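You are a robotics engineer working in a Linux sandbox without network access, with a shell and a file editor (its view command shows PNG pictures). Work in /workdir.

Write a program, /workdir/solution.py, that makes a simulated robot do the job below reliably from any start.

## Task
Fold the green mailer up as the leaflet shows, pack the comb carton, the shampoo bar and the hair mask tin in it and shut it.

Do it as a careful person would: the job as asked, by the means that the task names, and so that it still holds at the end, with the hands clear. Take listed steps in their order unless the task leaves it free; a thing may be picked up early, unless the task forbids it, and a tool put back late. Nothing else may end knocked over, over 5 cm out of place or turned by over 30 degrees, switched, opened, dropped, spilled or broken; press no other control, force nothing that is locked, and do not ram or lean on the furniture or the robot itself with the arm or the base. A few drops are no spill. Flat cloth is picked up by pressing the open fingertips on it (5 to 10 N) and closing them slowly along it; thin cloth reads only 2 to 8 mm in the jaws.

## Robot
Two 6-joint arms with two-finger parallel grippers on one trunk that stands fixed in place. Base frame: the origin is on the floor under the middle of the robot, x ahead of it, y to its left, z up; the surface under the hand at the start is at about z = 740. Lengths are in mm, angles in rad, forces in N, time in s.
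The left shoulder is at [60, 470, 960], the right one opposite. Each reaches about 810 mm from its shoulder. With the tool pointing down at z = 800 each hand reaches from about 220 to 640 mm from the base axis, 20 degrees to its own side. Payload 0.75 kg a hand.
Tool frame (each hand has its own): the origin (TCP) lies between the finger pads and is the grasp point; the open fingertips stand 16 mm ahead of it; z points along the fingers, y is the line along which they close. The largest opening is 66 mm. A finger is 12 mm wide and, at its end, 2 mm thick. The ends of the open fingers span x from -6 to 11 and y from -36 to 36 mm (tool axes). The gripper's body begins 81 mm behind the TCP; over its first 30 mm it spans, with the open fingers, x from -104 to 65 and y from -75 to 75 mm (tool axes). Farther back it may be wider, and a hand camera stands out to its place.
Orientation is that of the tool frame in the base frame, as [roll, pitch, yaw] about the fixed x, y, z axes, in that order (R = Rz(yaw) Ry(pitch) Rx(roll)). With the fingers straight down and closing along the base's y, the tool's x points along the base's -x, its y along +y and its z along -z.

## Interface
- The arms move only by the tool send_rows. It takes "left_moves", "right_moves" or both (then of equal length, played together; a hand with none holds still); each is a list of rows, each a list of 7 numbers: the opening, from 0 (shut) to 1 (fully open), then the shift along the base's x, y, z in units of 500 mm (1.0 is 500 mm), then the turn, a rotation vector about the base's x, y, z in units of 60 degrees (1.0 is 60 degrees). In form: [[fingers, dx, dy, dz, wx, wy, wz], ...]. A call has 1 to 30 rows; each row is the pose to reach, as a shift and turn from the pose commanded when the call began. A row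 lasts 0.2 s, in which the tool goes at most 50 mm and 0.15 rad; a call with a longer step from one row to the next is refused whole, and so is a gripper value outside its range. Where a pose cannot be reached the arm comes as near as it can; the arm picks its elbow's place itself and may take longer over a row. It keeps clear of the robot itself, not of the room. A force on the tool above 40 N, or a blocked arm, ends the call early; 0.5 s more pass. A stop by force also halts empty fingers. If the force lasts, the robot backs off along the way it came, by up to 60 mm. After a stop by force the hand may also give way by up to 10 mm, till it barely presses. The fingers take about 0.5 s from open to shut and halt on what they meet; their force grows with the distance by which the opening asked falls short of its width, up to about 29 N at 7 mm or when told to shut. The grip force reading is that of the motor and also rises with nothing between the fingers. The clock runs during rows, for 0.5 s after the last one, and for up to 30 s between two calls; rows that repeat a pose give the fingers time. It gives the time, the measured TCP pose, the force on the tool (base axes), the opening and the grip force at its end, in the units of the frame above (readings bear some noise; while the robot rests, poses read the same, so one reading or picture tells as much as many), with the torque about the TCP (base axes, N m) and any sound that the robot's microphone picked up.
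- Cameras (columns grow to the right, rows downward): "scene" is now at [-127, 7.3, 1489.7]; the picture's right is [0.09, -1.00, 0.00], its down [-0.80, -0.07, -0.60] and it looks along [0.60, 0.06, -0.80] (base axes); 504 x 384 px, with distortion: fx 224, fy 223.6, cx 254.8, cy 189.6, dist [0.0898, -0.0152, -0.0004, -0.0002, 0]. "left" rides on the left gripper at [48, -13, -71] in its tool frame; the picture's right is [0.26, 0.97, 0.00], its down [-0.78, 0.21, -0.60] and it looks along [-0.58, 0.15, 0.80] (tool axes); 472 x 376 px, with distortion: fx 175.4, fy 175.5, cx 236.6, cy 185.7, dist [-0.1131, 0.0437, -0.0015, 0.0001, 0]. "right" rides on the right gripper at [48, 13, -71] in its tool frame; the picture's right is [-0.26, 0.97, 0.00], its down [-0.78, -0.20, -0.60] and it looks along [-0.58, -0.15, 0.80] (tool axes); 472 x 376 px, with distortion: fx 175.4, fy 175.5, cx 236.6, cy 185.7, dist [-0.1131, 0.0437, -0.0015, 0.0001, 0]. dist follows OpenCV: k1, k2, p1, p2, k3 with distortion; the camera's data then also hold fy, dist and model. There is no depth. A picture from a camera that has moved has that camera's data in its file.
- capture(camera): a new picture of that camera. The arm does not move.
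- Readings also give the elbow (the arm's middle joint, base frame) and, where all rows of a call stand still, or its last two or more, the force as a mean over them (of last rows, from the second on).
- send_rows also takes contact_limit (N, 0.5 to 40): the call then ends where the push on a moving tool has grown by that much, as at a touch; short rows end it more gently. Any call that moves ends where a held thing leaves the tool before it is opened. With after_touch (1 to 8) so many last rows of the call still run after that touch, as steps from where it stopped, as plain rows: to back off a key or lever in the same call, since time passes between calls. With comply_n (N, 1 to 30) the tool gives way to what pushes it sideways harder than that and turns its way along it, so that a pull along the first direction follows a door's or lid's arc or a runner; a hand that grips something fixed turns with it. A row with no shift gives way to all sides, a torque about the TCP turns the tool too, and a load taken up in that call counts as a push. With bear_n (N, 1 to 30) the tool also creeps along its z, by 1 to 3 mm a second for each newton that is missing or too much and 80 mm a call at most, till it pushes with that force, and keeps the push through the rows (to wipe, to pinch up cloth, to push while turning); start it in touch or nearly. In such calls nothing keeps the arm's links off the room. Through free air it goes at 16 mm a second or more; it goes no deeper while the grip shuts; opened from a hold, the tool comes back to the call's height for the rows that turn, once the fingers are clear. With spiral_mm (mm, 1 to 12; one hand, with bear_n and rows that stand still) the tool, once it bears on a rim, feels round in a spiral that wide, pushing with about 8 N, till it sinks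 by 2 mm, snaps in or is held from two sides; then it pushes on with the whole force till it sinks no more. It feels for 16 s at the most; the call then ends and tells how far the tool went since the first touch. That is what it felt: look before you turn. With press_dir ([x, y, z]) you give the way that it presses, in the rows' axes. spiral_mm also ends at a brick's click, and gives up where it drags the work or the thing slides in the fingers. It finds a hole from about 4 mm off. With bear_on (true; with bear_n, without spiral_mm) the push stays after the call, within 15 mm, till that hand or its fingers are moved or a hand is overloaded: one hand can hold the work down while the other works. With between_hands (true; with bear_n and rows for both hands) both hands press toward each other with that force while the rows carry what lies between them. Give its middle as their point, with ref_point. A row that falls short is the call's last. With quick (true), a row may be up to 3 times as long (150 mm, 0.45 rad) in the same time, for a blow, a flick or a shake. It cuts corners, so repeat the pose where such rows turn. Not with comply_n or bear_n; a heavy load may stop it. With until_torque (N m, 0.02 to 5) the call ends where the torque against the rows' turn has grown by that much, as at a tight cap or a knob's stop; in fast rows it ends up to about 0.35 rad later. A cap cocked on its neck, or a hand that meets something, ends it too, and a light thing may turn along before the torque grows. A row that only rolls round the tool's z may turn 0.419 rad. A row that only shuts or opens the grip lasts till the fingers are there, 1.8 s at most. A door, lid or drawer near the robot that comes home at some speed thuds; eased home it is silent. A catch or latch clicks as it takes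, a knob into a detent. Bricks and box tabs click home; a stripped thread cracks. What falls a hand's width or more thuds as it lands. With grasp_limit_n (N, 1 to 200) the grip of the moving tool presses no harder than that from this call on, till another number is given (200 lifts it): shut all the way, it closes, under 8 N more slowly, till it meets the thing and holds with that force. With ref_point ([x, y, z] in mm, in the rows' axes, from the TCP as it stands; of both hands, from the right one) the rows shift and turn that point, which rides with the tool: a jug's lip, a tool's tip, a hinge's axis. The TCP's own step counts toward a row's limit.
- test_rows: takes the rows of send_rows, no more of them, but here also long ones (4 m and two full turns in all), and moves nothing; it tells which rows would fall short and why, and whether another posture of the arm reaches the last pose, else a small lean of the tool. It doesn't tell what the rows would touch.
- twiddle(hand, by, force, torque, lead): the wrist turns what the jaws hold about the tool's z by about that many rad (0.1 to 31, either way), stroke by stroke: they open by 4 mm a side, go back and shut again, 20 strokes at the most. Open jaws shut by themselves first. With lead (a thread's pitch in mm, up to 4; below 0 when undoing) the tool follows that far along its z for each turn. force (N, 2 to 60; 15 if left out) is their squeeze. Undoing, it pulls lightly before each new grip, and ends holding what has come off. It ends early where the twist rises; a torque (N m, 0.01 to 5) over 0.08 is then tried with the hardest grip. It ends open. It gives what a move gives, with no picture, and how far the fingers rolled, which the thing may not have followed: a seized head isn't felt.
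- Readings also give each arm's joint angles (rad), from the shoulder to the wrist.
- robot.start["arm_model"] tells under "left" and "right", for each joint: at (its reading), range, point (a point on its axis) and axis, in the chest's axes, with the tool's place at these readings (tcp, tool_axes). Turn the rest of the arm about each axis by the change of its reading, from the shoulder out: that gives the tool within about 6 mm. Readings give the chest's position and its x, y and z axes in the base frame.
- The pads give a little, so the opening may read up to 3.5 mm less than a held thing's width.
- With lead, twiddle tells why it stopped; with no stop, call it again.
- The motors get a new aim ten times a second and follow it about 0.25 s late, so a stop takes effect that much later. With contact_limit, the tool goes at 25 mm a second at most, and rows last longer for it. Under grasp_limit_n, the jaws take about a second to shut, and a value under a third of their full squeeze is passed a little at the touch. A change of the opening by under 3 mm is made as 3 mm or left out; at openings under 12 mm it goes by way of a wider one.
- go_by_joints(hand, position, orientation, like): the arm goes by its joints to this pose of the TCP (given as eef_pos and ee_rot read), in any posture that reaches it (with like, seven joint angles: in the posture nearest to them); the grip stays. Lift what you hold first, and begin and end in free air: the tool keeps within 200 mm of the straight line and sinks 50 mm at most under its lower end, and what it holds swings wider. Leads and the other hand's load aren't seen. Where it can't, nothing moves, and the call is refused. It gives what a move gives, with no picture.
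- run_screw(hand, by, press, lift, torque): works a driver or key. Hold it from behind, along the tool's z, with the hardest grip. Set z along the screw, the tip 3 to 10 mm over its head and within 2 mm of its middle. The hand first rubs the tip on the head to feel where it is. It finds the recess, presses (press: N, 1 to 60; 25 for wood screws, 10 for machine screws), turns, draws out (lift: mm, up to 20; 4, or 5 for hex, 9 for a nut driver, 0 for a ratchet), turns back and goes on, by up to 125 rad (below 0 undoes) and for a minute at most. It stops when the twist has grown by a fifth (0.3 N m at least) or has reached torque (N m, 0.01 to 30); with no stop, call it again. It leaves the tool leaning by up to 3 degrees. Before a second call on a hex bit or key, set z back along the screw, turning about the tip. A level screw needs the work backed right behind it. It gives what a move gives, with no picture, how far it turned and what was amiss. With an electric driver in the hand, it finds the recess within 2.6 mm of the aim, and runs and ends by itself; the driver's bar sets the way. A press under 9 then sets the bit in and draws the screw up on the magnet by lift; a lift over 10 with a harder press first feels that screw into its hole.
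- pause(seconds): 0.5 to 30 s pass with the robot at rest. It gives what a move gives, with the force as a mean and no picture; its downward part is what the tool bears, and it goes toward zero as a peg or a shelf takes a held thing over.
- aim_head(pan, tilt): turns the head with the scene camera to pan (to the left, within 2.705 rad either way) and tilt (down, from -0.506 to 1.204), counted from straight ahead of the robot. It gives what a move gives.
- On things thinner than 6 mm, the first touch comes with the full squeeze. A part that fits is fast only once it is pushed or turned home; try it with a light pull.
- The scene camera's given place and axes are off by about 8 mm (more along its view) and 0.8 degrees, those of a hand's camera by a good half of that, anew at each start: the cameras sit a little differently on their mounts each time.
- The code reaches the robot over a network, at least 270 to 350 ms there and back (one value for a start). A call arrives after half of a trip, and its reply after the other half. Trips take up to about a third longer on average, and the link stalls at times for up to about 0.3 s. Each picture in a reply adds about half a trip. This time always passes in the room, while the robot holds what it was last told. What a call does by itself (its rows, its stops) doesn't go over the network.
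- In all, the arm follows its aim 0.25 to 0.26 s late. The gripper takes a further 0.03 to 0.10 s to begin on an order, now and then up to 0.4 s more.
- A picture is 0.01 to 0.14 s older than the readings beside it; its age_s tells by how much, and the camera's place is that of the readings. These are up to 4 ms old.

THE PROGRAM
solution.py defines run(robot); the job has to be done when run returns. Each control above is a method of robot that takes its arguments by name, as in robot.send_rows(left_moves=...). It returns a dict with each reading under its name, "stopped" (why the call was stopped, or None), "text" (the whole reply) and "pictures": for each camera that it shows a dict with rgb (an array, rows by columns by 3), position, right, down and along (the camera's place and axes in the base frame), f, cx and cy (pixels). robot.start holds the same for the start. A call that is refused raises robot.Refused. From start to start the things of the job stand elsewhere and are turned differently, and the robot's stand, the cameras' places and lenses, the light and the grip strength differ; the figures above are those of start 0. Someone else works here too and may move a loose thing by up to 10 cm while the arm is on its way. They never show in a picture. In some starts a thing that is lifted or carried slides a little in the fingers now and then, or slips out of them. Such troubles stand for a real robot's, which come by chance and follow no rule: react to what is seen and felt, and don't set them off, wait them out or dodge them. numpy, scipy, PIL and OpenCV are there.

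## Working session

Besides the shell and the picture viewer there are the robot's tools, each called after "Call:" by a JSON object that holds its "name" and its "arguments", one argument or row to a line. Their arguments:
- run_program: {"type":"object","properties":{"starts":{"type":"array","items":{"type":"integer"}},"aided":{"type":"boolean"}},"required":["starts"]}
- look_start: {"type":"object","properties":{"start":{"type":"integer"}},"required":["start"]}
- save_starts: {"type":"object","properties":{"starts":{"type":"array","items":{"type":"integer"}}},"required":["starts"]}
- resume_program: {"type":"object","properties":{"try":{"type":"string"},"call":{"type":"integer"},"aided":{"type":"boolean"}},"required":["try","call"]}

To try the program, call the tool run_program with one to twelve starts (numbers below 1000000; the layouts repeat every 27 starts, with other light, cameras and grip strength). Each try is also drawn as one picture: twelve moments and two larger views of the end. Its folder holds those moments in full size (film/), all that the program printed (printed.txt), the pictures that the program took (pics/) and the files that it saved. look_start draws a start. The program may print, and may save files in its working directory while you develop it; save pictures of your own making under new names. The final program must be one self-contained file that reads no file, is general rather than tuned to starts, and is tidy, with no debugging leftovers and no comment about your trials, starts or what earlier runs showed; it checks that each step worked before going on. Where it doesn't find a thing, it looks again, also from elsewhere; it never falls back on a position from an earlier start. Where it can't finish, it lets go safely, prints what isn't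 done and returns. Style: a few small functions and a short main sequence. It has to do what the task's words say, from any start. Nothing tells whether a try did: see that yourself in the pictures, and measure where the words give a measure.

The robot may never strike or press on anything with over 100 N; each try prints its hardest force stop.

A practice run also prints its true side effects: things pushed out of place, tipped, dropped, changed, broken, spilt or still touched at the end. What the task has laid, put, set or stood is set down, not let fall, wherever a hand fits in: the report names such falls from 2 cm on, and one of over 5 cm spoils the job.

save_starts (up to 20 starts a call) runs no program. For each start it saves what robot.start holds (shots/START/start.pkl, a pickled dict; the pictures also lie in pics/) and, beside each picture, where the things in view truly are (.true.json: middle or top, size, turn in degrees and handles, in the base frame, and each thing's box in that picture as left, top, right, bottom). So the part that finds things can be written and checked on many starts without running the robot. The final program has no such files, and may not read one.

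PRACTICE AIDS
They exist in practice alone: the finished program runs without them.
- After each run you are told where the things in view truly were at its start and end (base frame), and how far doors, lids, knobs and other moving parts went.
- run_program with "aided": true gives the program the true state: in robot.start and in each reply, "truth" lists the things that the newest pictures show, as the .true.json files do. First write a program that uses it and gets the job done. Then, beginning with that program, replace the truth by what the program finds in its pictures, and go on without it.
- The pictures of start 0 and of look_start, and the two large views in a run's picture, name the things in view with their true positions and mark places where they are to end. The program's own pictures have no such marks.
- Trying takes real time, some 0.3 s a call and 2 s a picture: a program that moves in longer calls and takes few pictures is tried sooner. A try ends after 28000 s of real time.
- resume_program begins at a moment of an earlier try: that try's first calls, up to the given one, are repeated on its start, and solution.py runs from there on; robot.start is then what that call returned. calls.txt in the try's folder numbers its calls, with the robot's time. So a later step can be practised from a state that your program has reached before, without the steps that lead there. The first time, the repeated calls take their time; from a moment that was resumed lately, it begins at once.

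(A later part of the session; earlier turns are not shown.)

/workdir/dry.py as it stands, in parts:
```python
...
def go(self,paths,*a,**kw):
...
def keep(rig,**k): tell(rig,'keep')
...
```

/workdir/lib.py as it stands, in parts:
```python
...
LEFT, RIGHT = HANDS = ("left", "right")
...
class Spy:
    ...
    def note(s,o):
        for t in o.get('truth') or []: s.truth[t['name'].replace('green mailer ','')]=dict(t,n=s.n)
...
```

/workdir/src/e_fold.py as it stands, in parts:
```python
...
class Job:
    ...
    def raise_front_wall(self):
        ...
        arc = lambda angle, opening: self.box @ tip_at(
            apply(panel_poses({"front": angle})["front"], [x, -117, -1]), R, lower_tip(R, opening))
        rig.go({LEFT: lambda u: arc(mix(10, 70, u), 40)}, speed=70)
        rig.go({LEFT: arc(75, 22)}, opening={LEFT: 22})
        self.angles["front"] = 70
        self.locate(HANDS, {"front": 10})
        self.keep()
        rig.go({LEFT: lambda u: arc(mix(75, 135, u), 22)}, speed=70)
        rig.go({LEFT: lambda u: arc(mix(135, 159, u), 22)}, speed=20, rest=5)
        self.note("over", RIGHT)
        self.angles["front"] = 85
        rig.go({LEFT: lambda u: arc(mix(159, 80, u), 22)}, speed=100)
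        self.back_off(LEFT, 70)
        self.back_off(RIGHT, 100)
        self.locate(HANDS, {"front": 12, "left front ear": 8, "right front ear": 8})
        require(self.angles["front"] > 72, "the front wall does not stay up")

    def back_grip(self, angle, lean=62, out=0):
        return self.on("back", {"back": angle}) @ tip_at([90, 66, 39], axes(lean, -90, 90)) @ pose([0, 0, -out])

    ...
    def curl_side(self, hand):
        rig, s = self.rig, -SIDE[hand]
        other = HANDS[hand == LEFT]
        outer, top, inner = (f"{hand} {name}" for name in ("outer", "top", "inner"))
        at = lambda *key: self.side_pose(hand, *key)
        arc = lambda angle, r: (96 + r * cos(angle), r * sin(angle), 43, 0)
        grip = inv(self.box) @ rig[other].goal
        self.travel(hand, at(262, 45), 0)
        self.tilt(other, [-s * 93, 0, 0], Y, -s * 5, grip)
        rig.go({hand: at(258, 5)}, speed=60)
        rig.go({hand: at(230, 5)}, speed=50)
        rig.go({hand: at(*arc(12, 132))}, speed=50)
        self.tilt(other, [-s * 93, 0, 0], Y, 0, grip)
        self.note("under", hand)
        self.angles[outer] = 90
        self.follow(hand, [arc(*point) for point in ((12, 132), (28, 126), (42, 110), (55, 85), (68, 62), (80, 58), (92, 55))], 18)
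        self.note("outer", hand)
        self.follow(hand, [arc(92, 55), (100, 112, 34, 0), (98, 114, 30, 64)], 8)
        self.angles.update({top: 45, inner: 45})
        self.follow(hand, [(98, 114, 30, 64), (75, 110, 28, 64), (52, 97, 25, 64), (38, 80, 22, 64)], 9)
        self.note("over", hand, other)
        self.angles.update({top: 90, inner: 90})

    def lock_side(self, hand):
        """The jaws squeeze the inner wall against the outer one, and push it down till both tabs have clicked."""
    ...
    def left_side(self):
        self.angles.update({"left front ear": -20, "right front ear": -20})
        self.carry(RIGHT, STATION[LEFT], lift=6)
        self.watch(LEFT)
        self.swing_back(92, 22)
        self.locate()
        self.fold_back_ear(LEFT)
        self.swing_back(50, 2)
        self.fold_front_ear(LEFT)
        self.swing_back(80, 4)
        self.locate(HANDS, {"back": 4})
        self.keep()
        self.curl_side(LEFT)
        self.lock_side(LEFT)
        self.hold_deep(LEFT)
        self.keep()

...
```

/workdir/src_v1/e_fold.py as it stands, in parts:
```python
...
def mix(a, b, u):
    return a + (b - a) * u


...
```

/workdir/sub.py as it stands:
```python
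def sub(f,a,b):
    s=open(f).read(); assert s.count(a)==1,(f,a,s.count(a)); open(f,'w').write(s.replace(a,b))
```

```bash
cd /workdir && cat src/d_cal.py src/f_pack.py; cat e40.py e41.py e46.py e47.py; cat an.py
```

```text
# ------------------------------------------------------------- calibration

# Views of the blank: point looked at (mailer's frame), distance, lean outwards, lean aside, roll.
VIEWS = [(0, 40, 300, 5, 0, 0), (0, 0, 210, 25, 30, 30), (0, 60, 200, 25, 25, 100), (0, 100, 230, 25, -5, 150),
         (0, 40, 190, 30, -30, 70), (0, 20, 200, 10, -25, -30), (0, 60, 220, 10, 0, -110)]
HULL = np.array([[0, y, 16] for y in (-36, 36)] + [[-104, y, z] for y in (-25, 25) for z in (-81, -140)]
                + [[x, y, z] for x in (-35, 35) for y in (-75, 75) for z in (-81, -125)] + [[65, 0, -70]])


def leaning(hand, point, out, aside=0, roll=0):
    """Tool axes that lean away from the shoulder by out degrees, as seen from there towards point."""
    x, y = (point - shoulder(hand))[:2]
    return turn(Z * np.arctan2(y, x)) @ rot(Y, -out) @ rot(X, aside) @ DOWN @ rot(Z, roll)


def parked(hand):
    point = np.array([340.0, 340.0 * SIDE[hand], 980.0])
    return pose(point, leaning(hand, point, 10))


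def view_pose(arm, target, distance, out, aside, roll, floor=TABLE + 50):
    """A pose from which the hand's camera has target in the half of its picture that the fingers leave free."""
    for more in range(0, 60, 5):
        R = leaning(arm.name, target, out + more, aside, roll)
        camera = pose(R=R) @ CAMERA[arm.name]
        T = pose(target - apply(camera, distance * unit([0, -0.4, 1])), R)
        hull = apply(T, HULL)
        T[2, 3] += max(0, floor - hull[:, 2].min(), 880 - hull[hull[:, 0] < 215, 2].min(initial=880))
        if margin(arm.joints(T)) > 0.12 and hull[:, 0].max() < 630:
            return T
    return None


def by_joints(arm, T):
    """A path to T that is straight in the joints, but does not dip."""
    a, b, errors, height = arm.aim.copy(), arm.joints(T), arm.errors.copy(), arm.goal[2, 3]

    def way(u):
        tool = true_tool(arm.name, a + u * (b - a), errors)
        tool[2, 3] = max(tool[2, 3], mix(height, T[2, 3], u))
        return tool
    return way


def joints_of(hand, picture):
    return inverse(hand, camera_pose(picture) @ inv(CAMERA[hand]))


class Survey:
    """Finds the arms' errors and the flat blank's pose from the hand cameras' views of the blank."""

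    def __init__(self, rig, guess):
        self.rig, self.guess, self.shift, self.views = rig, guess, np.zeros(3), []
        for hand in HANDS:
            rig[hand].errors = np.zeros(18)

    @property
    def blank(self):
        return slid(self.guess, *self.shift)

    def add(self, hand, picture):
        q = joints_of(hand, picture)
        known = sum(view[0] == hand for view in self.views)
        expected = inv(self.blank) @ true_camera(hand, q, self.rig[hand].errors)
        camera, weights, count = blank_from_hand(picture, expected, (9, 7, 5, 3)[min(known, 3)])
        if count < 130:
            return False
        self.views.append((hand, q, camera, weights))
        self.solve()
        return True

    def solve(self):
        def residuals(x):
            errors, blank = dict(zip(HANDS, x[:36].reshape(2, 18) * ERROR_SPREAD)), slid(self.guess, *x[36:])
            return np.concatenate([x[:36], x[36:] / [12, 12, 1]]
                                  + [W @ local(blank @ C, true_camera(h, q, errors[h])) for h, q, C, W in self.views])

        x = descend(residuals, np.concatenate([self.rig[h].errors / ERROR_SPREAD for h in HANDS] + [self.shift]), 4)
        for hand, errors in zip(HANDS, x[:36].reshape(2, 18)):
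            self.rig[hand].errors = errors * ERROR_SPREAD
        self.shift = x[36:]
        self.misfit = residuals(x)

    def look_round(self, hand):
        """Tells whether enough of the views showed the blank."""
        arm, s, good = self.rig[hand], SIDE[hand], 0
        for x, y, distance, out, aside, roll in VIEWS:
            T = view_pose(arm, apply(self.blank, [x, y, 0]), distance, out, aside * s, roll * s)
            if T is not None:
                self.rig.go({hand: by_joints(arm, T)}, speed=200, rest=1)
                good += self.add(hand, self.rig.look(hand))
        self.rig.go({hand: by_joints(arm, parked(hand))}, speed=200)
        return good >= 4


def blank_in_scene(rig):
    """The flat blank's pose as the head's camera has it; the head turns if it has to."""
    for pan in (None, -0.5, 0.2):
        if pan is not None:
            rig.robot.aim_head(pan=pan, tilt=0.9)
        picture = rig.look("scene")
        blank = search_mailer(picture, camera_pose(picture), {}, flat(340, -130, -90), 220, 64)
        if blank is not None:
            return blank
    raise Failed("the flat mailer was not found")


def calibrate(rig):
    """Calibrates the arms. Gives the blank's pose and the correction for the head's camera."""
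    for hand in HANDS:
        rig.home(hand, parked(hand))
    rig.robot.aim_head(pan=-0.22, tilt=0.9)
    after = blank_in_scene(rig)
    for _ in range(3):
        survey = Survey(rig, after)
        seen = survey.look_round(RIGHT) and survey.look_round(LEFT)
        after = blank_in_scene(rig)
        if seen and apart(after, survey.guess) < 7:
            return survey.blank, survey.blank @ inv(after)
    raise Failed("the hands' cameras could not be calibrated on the flat mailer")

    # ------------------------------------------------------------- goods

    def find(self, name, hand):
        """Looks for a good with the head's camera, then with a hand's from two sides."""
        for camera, roll in (("scene", 0), ("scene", 90), (hand, 0), (hand, 90)):
            if camera == hand or roll:
                middle = self.goods.get(name, flat(430, 150, 0))[:3, 3]
                T = view_pose(self.rig[hand], middle, 330, 10, 0, roll * SIDE[hand])
                self.travel(hand, parked(hand) if T is None or camera != hand else T, OPEN)
            found = find_good(name, *self.shot(camera))
            if found is not None:
                self.goods[name] = found
                return
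        raise Failed(f"the {name} was not found")

    def clearance(self, T, name):
        """How far the open hand at T stays from the other goods, the robot's stand and the table's far side."""
        points = apply(T, OUTSIDE)
        high = points[points[:, 2] > TABLE + 40]
        gaps = [high[high[:, 2] < 860, 0].min(initial=999) - 195, max(640, T[0, 3] + 90) - high[:, 0].max()]
        for other in self.goods.keys() - {name}:
            beside = abs(apply(inv(self.goods[other]), points)) - np.multiply(GOODS[other], [0.5, 0.5, 1])
            gaps.append(np.linalg.norm(np.maximum(beside, 0), axis=1).min())
        return min(gaps)

    def plan(self, hand, name, goals, grips):
        """The best (pose of the good, grip, goal) for moving it in one go; or None."""
        arm = self.rig[hand]

        def cost(T):
            room = min(margin(arm.joints(raised(T, z))) for z in (0, HOVER))
            gap = self.clearance(T, name) if room > 0.05 else 0
            return np.inf if gap < 2 else -60 * min(room, 0.5) - 2 * min(gap, 14)

        turns = range(0, 360, 20 if name == TIN else 180)
        sources, plans = [slid(self.goods[name], 0, 0, yaw) for yaw in turns], []
        for lean, shift in grips:
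            grip = tip_at([shift, 0, 10], axes(lean, 180, 0), TIP - 5 * Z)
            ends = [(cost(goal @ grip) + 0.05 * apart(pose(goals[0][:3, 3]), pose(goal[:3, 3])), goal) for goal in goals]
            for source in sources:
                price, roll = cost(source @ grip) + 0.3 * abs(lean) + 0.5 * shift, arm.joints(source @ grip)[5]
                plans += [(price + more + 2 * abs(arm.joints(goal @ grip)[5] - roll), source, grip, goal)
                          for more, goal in ends if price + more < np.inf]
        for _, source, grip, goal in sorted(plans, key=lambda plan: plan[0]):
            way = level_way(arm, source, grip, goal)
            if min(margin(arm.joints(raised(way(u), CARRY))) for u in np.linspace(0, 1, 12)) > 0.05:
                return source, grip, goal
        return None

    def holds(self, hand, name):
        self.rig.run()
        return -7 < self.rig[hand].gap - GOODS[name][1] < 5

    def pick(self, hand, name, goals, grips):
        """Takes a good so that it can be set down at one of the goals. Gives the plan, or None if there is none."""
        rig = self.rig
        aside = 0
        for _ in range(7):
            plan = self.plan(hand, name, goals, grips)
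            if plan is None:
                self.park(hand)
                return None
            source, grip, goal = plan
            self.travel(hand, between(raised(source @ grip, HOVER), parked(hand), aside), OPEN)
            seen = find_good(name, *self.shot(hand), source[:2, 3], (140, 140), source[2, 3])
            self.seen(name, seen)
            if seen is None:
                self.find(name, hand)
                aside = (aside + 0.1) % 0.3
                continue
            self.goods[name] = seen
            seen = pose(seen[:3, 3], source[:3, :3]) if name == TIN else min(
                (seen, slid(seen, 0, 0, 180)), key=lambda T: apart(T, source))
            if apart(seen, source) > 8:
                continue
            rig.go({hand: by_joints(rig[hand], raised(seen @ grip, HOVER))})
            rig.go({hand: raised(seen @ grip, 25)}, speed=70)
            rig.go({hand: seen @ grip}, speed=50, rest=1)
            rig.go({}, opening={hand: 0}, rest=7)
            rig.run(grasp_limit_n=8)
            rig.go({hand: raised(seen @ grip, CARRY)}, speed=70)
            self.note("lifted " + name)
            if self.holds(hand, name):
                return seen, grip, goal
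            rig.go({}, opening={hand: OPEN}, rest=2)
        raise Failed(f"the {name} could not be picked up")

    def set_down(self, hand, name, goal, grip, spare):
        """Tells whether the good was still in the jaws when it got there."""
        self.rig.go({hand: goal @ grip}, speed=50, rest=2)
        held = self.holds(hand, name)
        self.note("down " + name)
        self.rig.go({}, opening={hand: min(OPEN, self.rig[hand].gap + spare)}, rest=3)
        self.rig.run(grasp_limit_n=200)
        self.goods[name] = goal
        return held

    def shift(self, hand, name, spots, leans=(0, 12, -12, 25, -25, 35, 45)):
        """Moves a good to one of some spots on the table. Tells whether this hand can."""
        rig = self.rig
        goals = [pose([*spot, TABLE + 2], rot(Z, yaw)) for spot in spots for yaw in range(0, 360, 20)]
        grips = [(lean, shift) for lean in leans for shift in (0, 25)[:1 + (name == COMB)]]
        for _ in range(4):
            plan = self.pick(hand, name, goals, grips)
            if plan is None:
                return False
            source, grip, goal = plan
            way = level_way(rig[hand], source, grip, goal)
            rig.go({hand: lambda u: raised(way(u), CARRY)}, speed=150)
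            done = self.holds(hand, name) and self.set_down(hand, name, goal, grip, 14)
            rig.go({hand: raised(goal @ grip, HOVER)})
            self.park(hand)
            if done:
                return True
            self.find(name, hand)
        raise Failed(f"the {name} keeps slipping from the fingers")

    def draw_near(self, name):
        """Drags a good that cannot be gripped towards the nearer shoulder, with the fingertips on its top."""
        rig, hand = self.rig, LEFT if self.goods[name][1, 3] > 0 else RIGHT

        def touch(good, nearer):
            top = apply(good, GOODS[name][2] * Z)
            away = (top - shoulder(hand)) * [1, 1, 0]
            lean = np.interp(np.linalg.norm(away) - nearer, [560, 700], [15, 44])
            return tip_at(top - nearer * unit(away), leaning(hand, top, lean))

        self.travel(hand, raised(touch(self.goods[name], 30), HOVER), 16)
        seen = find_good(name, *self.shot(hand), self.goods[name][:2, 3], (20, 20))
        if seen is not None:
            far = np.clip(np.linalg.norm((seen[:3, 3] - shoulder(hand))[:2]) - 565, 40, 100)
            rig.go({hand: raised(touch(seen, 6), 20)})
            rig.go({hand: touch(seen, 6)}, speed=30)
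            rig.go({}, push={hand: [0, 0, -5]}, rest=2)
            self.note("pressing", hand)
            rig.go({hand: lambda u: touch(seen, 6 + far * u)}, speed=40)
            self.note("dragged", hand)
            self.back_off(hand, HOVER)
        self.park(hand)
        self.find(name, hand)

    def clear_of_goods(self, spots, name, distance):
        return [spot for spot in spots if all(np.linalg.norm(self.goods[other][:2, 3] - spot) > distance
                                              for other in self.goods.keys() - {name})]

    def set_aside(self):
        """Moves the goods out of the way of the folding, to bare table on the right."""
        for name in GOODS:
            self.find(name, LEFT)
        picture, camera = self.shot("scene")
        wood, patch = colour_mask(picture, "wood"), grid(np.linspace(-70, 70, 8), np.linspace(-70, 70, 8), [TABLE])
        bare = [spot for spot in STORE if sample(wood, project(picture, camera, patch + [*spot, 0])).mean() > 0.9]
        self.note("bare %d" % len(bare))
        for name in sorted(GOODS, key=lambda name: np.linalg.norm(self.goods[name][:2, 3] - HUB[0])):
            store = self.clear_of_goods(bare, name, 125)[:2]
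            for _ in range(4):
                if self.shift(RIGHT, name, store, (0, 12, -12, 25, -25)):
                    break
                self.shift(LEFT, name, self.clear_of_goods(HUB, name, 110))
                if self.shift(RIGHT, name, store):
                    break
                self.draw_near(name)
            else:
                raise Failed(f"the {name} cannot be moved out of the way")

    def pack(self, name, height):
        """Sets a good in the middle of the box, on what lies there."""
        rig, arm = self.rig, self.rig[RIGHT]
        for _ in range(4):
            goals = ([self.box @ pose([0, -5, height + 3], rot(Z, yaw)) for yaw in (0, 180)] if name == COMB
                     else [self.box @ pose([0, -2, height + 1], rot(Z, 90))])
            plan = self.pick(RIGHT, name, goals, [(0 if name == COMB else -12, 0)])
            if plan is None:
                raise Failed(f"the {name} is out of reach")
            source, grip, goal = plan
            goal = inv(self.box) @ goal
            at = lambda x, y, z: self.box @ pose([x, y, z], goal[:3, :3])
            way = level_way(arm, source, grip, at(245, -50, 0))
            rig.go({RIGHT: lambda u: raised(way(u), CARRY)}, speed=150)
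            rig.go({RIGHT: at(235, -50, 88) @ grip})
            rig.settle(RIGHT)
            self.locate()
            done = self.holds(RIGHT, name)
            if done:
                rig.go({RIGHT: at(0, -28, 88) @ grip})
                self.note("over", RIGHT, LEFT)
                done = self.set_down(RIGHT, name, self.box @ goal, grip, 6)
                self.note("open", RIGHT, LEFT, "scene")
                rig.go({RIGHT: at(0, goal[1, 3], goal[2, 3] + 20) @ grip}, speed=50)
                rig.go({RIGHT: at(0, -28, 88) @ grip}, speed=70)
                rig.go({RIGHT: at(235, -50, 88) @ grip}, speed=150)
            if done:
                return
            self.park(RIGHT)
            self.find(name, RIGHT)
        raise Failed(f"the {name} keeps slipping from the fingers")

    def shut(self):
        rig = self.rig
        self.hold_wall(LEFT)
        self.crease_tuck(RIGHT)
        self.park(RIGHT)
        self.fold_wing(RIGHT)
        self.back_off(LEFT, 80, 30)
        self.park(LEFT)
        self.park(RIGHT)
        self.hold_wall(RIGHT)
        self.fold_wing(LEFT)
        self.keep()
        self.back_off(RIGHT, 80, 30)
        self.park(RIGHT)
        self.travel(LEFT, self.box @ tip_at([-230, -40, 122], axes(85, 0, 0)), OPEN)
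        self.locate(HANDS, {"tuck": 6, "lid": 4})
        self.keep()
        self.shut_lid(RIGHT)
        self.park(RIGHT)
        self.angles.update({"lid": 90, "tuck": 89})
        self.locate(HANDS, {"lid": 10})
        self.park(LEFT)
        self.note("end", "scene")

    def fill(self):
        self.park(RIGHT)
        self.rig.go({}, push={LEFT: [0, 0, 0]}, rest=1)
        self.carry(LEFT, STATION_LID)
        self.back_off(LEFT, 90, 30)
        self.park(LEFT)
        self.watch(LEFT)
        self.keep()
        height = CARD
        for name in GOODS:
            self.pack(name, height)
            height += GOODS[name][2]
        self.park(RIGHT)
        self.park(LEFT)
        self.keep()


HOVER, CARRY = 60, 32
HUB = [(340, 0), (370, -35), (310, -30), (310, 30), (390, 10)]
STORE = [(x, y) for y in (-640, -770, -705) for x in (350, 480)]
OUTSIDE = np.vstack([HULL] + [[2.5 + x * (5 + 0.28 * d), y * out, 16 - d] for d in (0, 10, 20, 35, 55)
                              for out in (33, 35 + 0.44 * d) for x in (-1, 0, 1) for y in (-1, 1)])


def level_way(arm, start, grip, goal):
    """The tool's path that carries a thing straight and level, turning it the way that the joints allow."""
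    a, b = arm.joints(start @ grip), arm.joints(goal @ grip)
    heading = lambda u: (true_tool(arm.name, mix(a, b, u), arm.errors) @ inv(grip))[:3, 0]
    return lambda u: pose(mix(start[:3, 3], goal[:3, 3], u), frame(Z, heading(u))) @ grip
def main(rig,j=None):
    j=j or newjob(rig)
    j.set_aside(); j.keep()
    j.raise_walls(); j.left_side(); j.right_side(); j.fill(); j.shut()
def run(robot): dev(robot,main)
def main(rig,j):
    j.raise_walls(); j.left_side(); j.right_side(); j.fill(); j.shut()
def run(robot): dev(robot,main)
def main(rig,j):
    j.curl_side(LEFT); j.lock_side(LEFT); j.hold_deep(LEFT); j.keep()
    j.right_side(); j.fill(); j.shut()
def run(robot): dev(robot,main)
def main(rig,j):
    R,x=axes(50,55,-35),-24
    arc=lambda angle,opening,r=-117:j.box@tip_at(apply(panel_poses({"front":angle})["front"],[x,r,-1]),R,lower_tip(R,opening))
    rig.go({LEFT:lambda u:arc(mix(75,135,u),22)},speed=70)
    rig.go({LEFT:lambda u:arc(mix(135,150,u),22)},speed=30,rest=2); j.note('150',RIGHT)
    try:
      for f in (5,10,14,18,22):
        rig.go({},push={LEFT:[0,0,-f]},rest=4); j.note('push %d'%f,RIGHT)
    except Failed as e: say(e)
    rig.go({LEFT:lambda u:arc(mix(145,80,u),22)},speed=100,push={LEFT:[0,0,0]}); j.back_off(LEFT,70); j.note('free',RIGHT,LEFT)
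def run(robot): dev(robot,main)
# an.py [RUN] : one compact story per start
import sys,glob,re
run=sys.argv[1] if len(sys.argv)>1 else sorted(glob.glob('runs/*'))[-1][5:8]
def val(l,k):
    m=re.search(r'(?<![A-Za-z])'+k+r'(-?\d+)',l.split('|')[1] if '|' in l else ''); return m[1] if m else '_'
for d in sorted(glob.glob(f'runs/{run}_*')):
    try: L=open(d+'/out.txt').read().splitlines()
    except Exception: print(d,'no log'); continue
    o=[]; errs=[]; sh=[]
    for l in L:
        m=re.match(r'\[(\d+) (\d+)s\] (.*?) box',l)
        if m:
            lab=m[3]; keys={'peeled':'rbe','over':'F','back 92':'B F','ear 110':'lbe rbe','ear 165':'lbe rbe','done':'lfe rfe','outer':'LO RO B','pushed':'LT LI RT RI','off':'LT RT','tuck':'tuck','free':'lw rw','lid 66 124':'lid tuck','end':'lid tuck F lw rw'}
            k=keys.get(lab) or keys.get(lab.split()[0] if lab.startswith('peeled') else '')
            if lab=='over' and 'LO' in l: k=None
            if k: o.append(lab.replace(' ','')+':'+'/'.join(val(l,x) for x in k.split()))
            if lab.startswith('lid 15'): o.append(' '.join(re.findall(r'(?:comb|sham|hair)\[.*?\] t\d+',l)).replace('  ',' ').replace('[ ','['))
        m=re.search(r'\[(\d+)\] moved (\[.*?\]).*fit([\d.]+)(?: err(\[.*?\]))?',l)
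        if m:
            f=lambda s:max(abs(float(x)) for x in s[1:-1].split())
            if float(m[3])<0.5 or f(m[2])>12 or (m[4] and f(m[4])>5): o.append('{%s mv%.0f fit%s err%s}'%(m[1],f(m[2]),m[3],'%.0f'%f(m[4]) if m[4] else '?'))
        if 'NOT SEEN' in l or l.startswith('EXC'): o.append('\n  '+l.strip()[:260])
    extra=[l.strip()[:150] for l in open(d+'/printed.txt') if re.match(r'   \[\d+\] \[',l) and 'left the tool' not in l and 'heard: click' not in l]
    print(d[5:],' '.join(o),'kept',re.findall(r'KEPT at call (\d+)','\n'.join(L))[-4:],*extra[:4])
```

```bash
cd /workdir && cp -r src src_v3 && python3 - <<'E'
from sub import sub
f='src/e_fold.py'
sub(f,'''        rig.go({LEFT: lambda u: arc(mix(135, 159, u), 22)}, speed=20, rest=5)
        self.note("over", RIGHT)
        self.angles["front"] = 85
        rig.go({LEFT: lambda u: arc(mix(159, 80, u), 22)}, speed=100)
''','''        rig.go({LEFT: lambda u: arc(mix(135, 150, u), 22)}, speed=30, rest=1)
        rig.go({}, push={LEFT: [0, 0, -10]}, rest=2)
        rig.go({}, push={LEFT: [0, 0, -20]}, rest=7)
        self.note("over", RIGHT)
        self.angles.update({"front": 87, "left front ear": -35, "right front ear": -35})
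        rig.go({LEFT: lambda u: arc(mix(145, 80, u), 22)}, speed=100, push={LEFT: [0, 0, 0]})
''')
sub(f,'''self.angles["front"] > 72''','''self.angles["front"] > 78''')
sub(f,'lean=62, out=0','lean=66, out=0')
sub(f,'''        self.angles.update({"left front ear": -20, "right front ear": -20})
''','')
sub(f,'''        self.angles.update({top: 90, inner: 90})
''','''        self.angles.update({top: 90, inner: 90})
        self.keep()
''')
E
cat sub.py; cat dry.py | head -60; ./build.sh e40.py; python3 dry.py e40.py L 0 4 2>&1 | tail -40
```

```text
def sub(f,a,b):
    s=open(f).read(); assert s.count(a)==1,(f,a,s.count(a)); open(f,'w').write(s.replace(a,b))
# dry.py exp.py [RUN CALL]: plays an experiment on an ideal robot and reports the least clearances
import sys,pickle,glob,io
src=''.join(open(f).read() for f in sorted(glob.glob('src/*.py'))+['dev.py',sys.argv[1]]); open('/tmp/dry_src.py','w').write(src); exec(compile(src,'/tmp/dry_src.py','exec'))
h=open('hand.py').read(); exec(h[h.index('def boxpts'):])
from scipy.spatial import cKDTree
DRY=True; require=lambda *a:None
import json
def ideal(n):
    d={}
    for f in glob.glob(f'shots/{n}/pics/*.true.json'):
        t=json.load(open(f)); d.update({x['name']:x for x in (t if isinstance(t,list) else t.get('things',t))})
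    class R: start=pickle.load(open(f'shots/{n}/start.pkl','rb'))
    rig=Rig(R); j=Job.__new__(Job); j.rig=rig; j.angles={}; P=lambda t:flat(*t['centre'][:2],t['yaw'])
    for h in HANDS: rig[h].q=rig[h].aim=inverse(h,parked(h))
    j.box=P(d['green mailer']); j.goods={g:P(d[g]) for g in GOODS if g in d}; j.head_error=np.eye(4)
    return dict(rig=rig,j=j)
def _dn(s,n,f=Job.draw_near):
    f(s,n); G=s.goods[n]; a=(G[:3,3]-shoulder(LEFT))*[1,1,0]; s.goods[n]=pose(-unit(a)*np.clip(np.linalg.norm(a)-565,40,100))@G; print("DRAG",end=" ")
Job.draw_near=_dn
Job.find=lambda s,n,h:None; Job.holds=lambda s,h,n:True; Job.shot=lambda s,c:(None,None)
find_good=lambda name,*a:JOB[0].goods[name]; colour_mask=lambda *a:np.ones((9,9)); project=lambda p,c,x:x[:,:2]*0+3
k={}
LOW={}; WORST=[9,'']; ROWS=[0]; ANG={}; 
def dry_run(self,**o):
    q,self.queue=self.queue,[]; ROWS[0]+=len(q)
    for row in q:
        P={}
        for h in HANDS:
            T=true_tool(h,row[h][0],self[h].errors); H=handpts(row[h][1]); p=P[h]=apply(T,np.vstack(list(H.values()))); m=(p[:,2]>780)&(p[:,2]<850)
            for n,v in ((h[0]+'.margin',_margin(row[h][0])*100),(h[0]+'.plat',p[m,0].min(initial=999)),(h[0]+'.far',-p[:,0].max()),(h[0]+'.low',apply(T,np.vstack([H[k] for k in('rail','mount','cam')]))[:,2].min()-740)): LOW[n]=min(LOW.get(n,1e9),v)
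            if _margin(row[h][0])<min(.15,WORST[0]): WORST[:]=_margin(row[h][0]),h[0]+str(np.degrees(row[h][0]).astype(int))
        LOW['hh']=min(LOW.get('hh',1e9),cKDTree(P[LEFT]).query(P[RIGHT][::3])[0].min())
    for h in HANDS: self[h].q=self[h].aim.copy()
Rig.run=dry_run; Rig.look=lambda s,c:s.run()
_margin=margin
JOB=[k.get('j')]; _ji=Job.__init__
def ji(s,*a): _ji(s,*a); JOB[0]=s
Job.__init__=ji; _go=Rig.go; HIT={}
def go(self,paths,*a,**kw):
    n0=len(self.queue); _go(self,paths,*a,**kw); j=JOB[0]
    if j is None: return
    for h in HANDS:
        if h not in paths: continue
        if not globals().get('NOHIT'):
          for c in [c for row in self.queue[n0:][::-2] for c in clear(inv(j.box)@true_tool(h,row[h][0],self[h].errors),self[h].opening,j.angles,lim=10) if not c.startswith('fing') or not any(w in c for w in('ear','outer','top','inner'))]:
            n,v=c.rsplit(' ',1); 
            if h in paths and len(paths)==1: HIT[h[0]+'.'+n]=min(HIT.get(h[0]+'.'+n,99),int(v))
Rig.go=go
def tell(rig,label='',cams=(),B=None):
    rig.run(); bad={k:int(v) for k,v in LOW.items() if v<{'margin':5,'plat':195,'far':-700,'low':20,'hh':30}[k.split('.')[-1]]}
    bad.update(HIT); HIT.clear()
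    if bad: print('%5.0fs'%(ROWS[0]*.2),label,bad,WORST[1])
    WORST[:]=9,''
    LOW.clear()
def keep(rig,**k): tell(rig,'keep')
say=lambda *a: print(*a) if not str(a[0]).startswith('  ') else None
if sys.argv[2]=='L': KS=[(n,lambda n=n:ideal(n)) for n in map(int,sys.argv[3:] or range(27))]
else: KS=[(0,lambda:_U(io.BytesIO(pickle.load(open(glob.glob(f'runs/{sys.argv[2]}*')[0]+'/states.pkl','rb'))[int(sys.argv[3])])).load())]
for n,f in KS:
    k=f(); JOB[0]=k['j']; ROWS[0]=0
  265s held {'l.rail-tuck': 9} 
  276s ear 165 {'hh': 24} 
  285s pinched {'hh': 28} 
  288s ear 45 {'hh': 26} 
  292s ear 140 {'r.fing-front': 4} 
  294s ear 162 {'r.fing-front': 0} 
  299s done {'r.fing-front': 0} 
  318s under {'r.low': 19, 'r.fing-right wing': 9, 'r.rail-tuck': 4, 'l.fing-front': 0} 
  329s squeezed {'hh': 28} 
  340s pressed {'hh': 28} 
  342s pressed {'hh': 28} 
  348s pressed {'hh': 25} 
  366s keep {'l.cam-lid': 0, 'l.cam-left wing': 1} 
  382s down comb carton {'r.rail-lid': 2} 
  397s lifted shampoo bar {'r.fing-front': 0, 'r.fing-back': 4, 'r.fing-lid': 0, 'r.rail-lid': 0, 'r.rail-tuck': 5} 
  460s pinched {'l.fing-front': 4} 
  463s tuck 60 {'r.fing-tuck': 0} 
  466s tuck 120 {'r.fing-tuck': 0, 'r.rail-right wing': 5} 
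  470s tuck {'r.fing-tuck': 0} 
  482s wing 45 {'r.fing-right wing': 0} 
  483s wing 95 {'r.fing-right wing': 6} 
  484s wing 135 {'r.fing-lid': 8, 'r.fing-right wing': 8} 
  486s flat {'r.fing-lid': 1, 'r.fing-right wing': 1} 
  488s free {'r.fing-lid': 1, 'r.fing-right wing': 1} 
  519s wing 45 {'r.fing-front': 4, 'l.fing-left wing': 0} 
  520s wing 95 {'l.fing-left wing': 6} 
  521s wing 135 {'l.fing-lid': 8, 'l.fing-left wing': 8} 
  523s flat {'l.fing-lid': 1, 'l.fing-left wing': 1} 
  525s free {'l.fing-lid': 1, 'l.fing-left wing': 1} 
  538s lid 0 62 {'r.fing-tuck': 10} 
  539s lid 5 95 {'r.fing-tuck': 0, 'r.fing-lid': 7} 
  540s lid 15 124 {'r.fing-lid': 0, 'r.fing-tuck': 0} 
  541s lid 30 126 {'r.fing-lid': 3, 'r.fing-tuck': 0, 'r.cam-tuck': 0, 'r.rail-tuck': 0} 
  543s lid 45 126 {'r.fing-tuck': 0, 'r.rail-tuck': 0, 'r.cam-tuck': 0} 
  544s lid 58 126 {'r.fing-tuck': 0, 'r.rail-tuck': 0} 
  547s opened {'r.rail-tuck': 0} 
  548s 90 {'r.fing-right wing': 2, 'r.rail-tuck': 0, 'r.rail-right wing': 0} 
  552s off {'r.fing-tuck': 1, 'r.rail-tuck': 0, 'r.fing-right wing': 4, 'r.rail-right wing': 7} 
  560s end {'r.fing-tuck': 0} 
4 rows time 560
```

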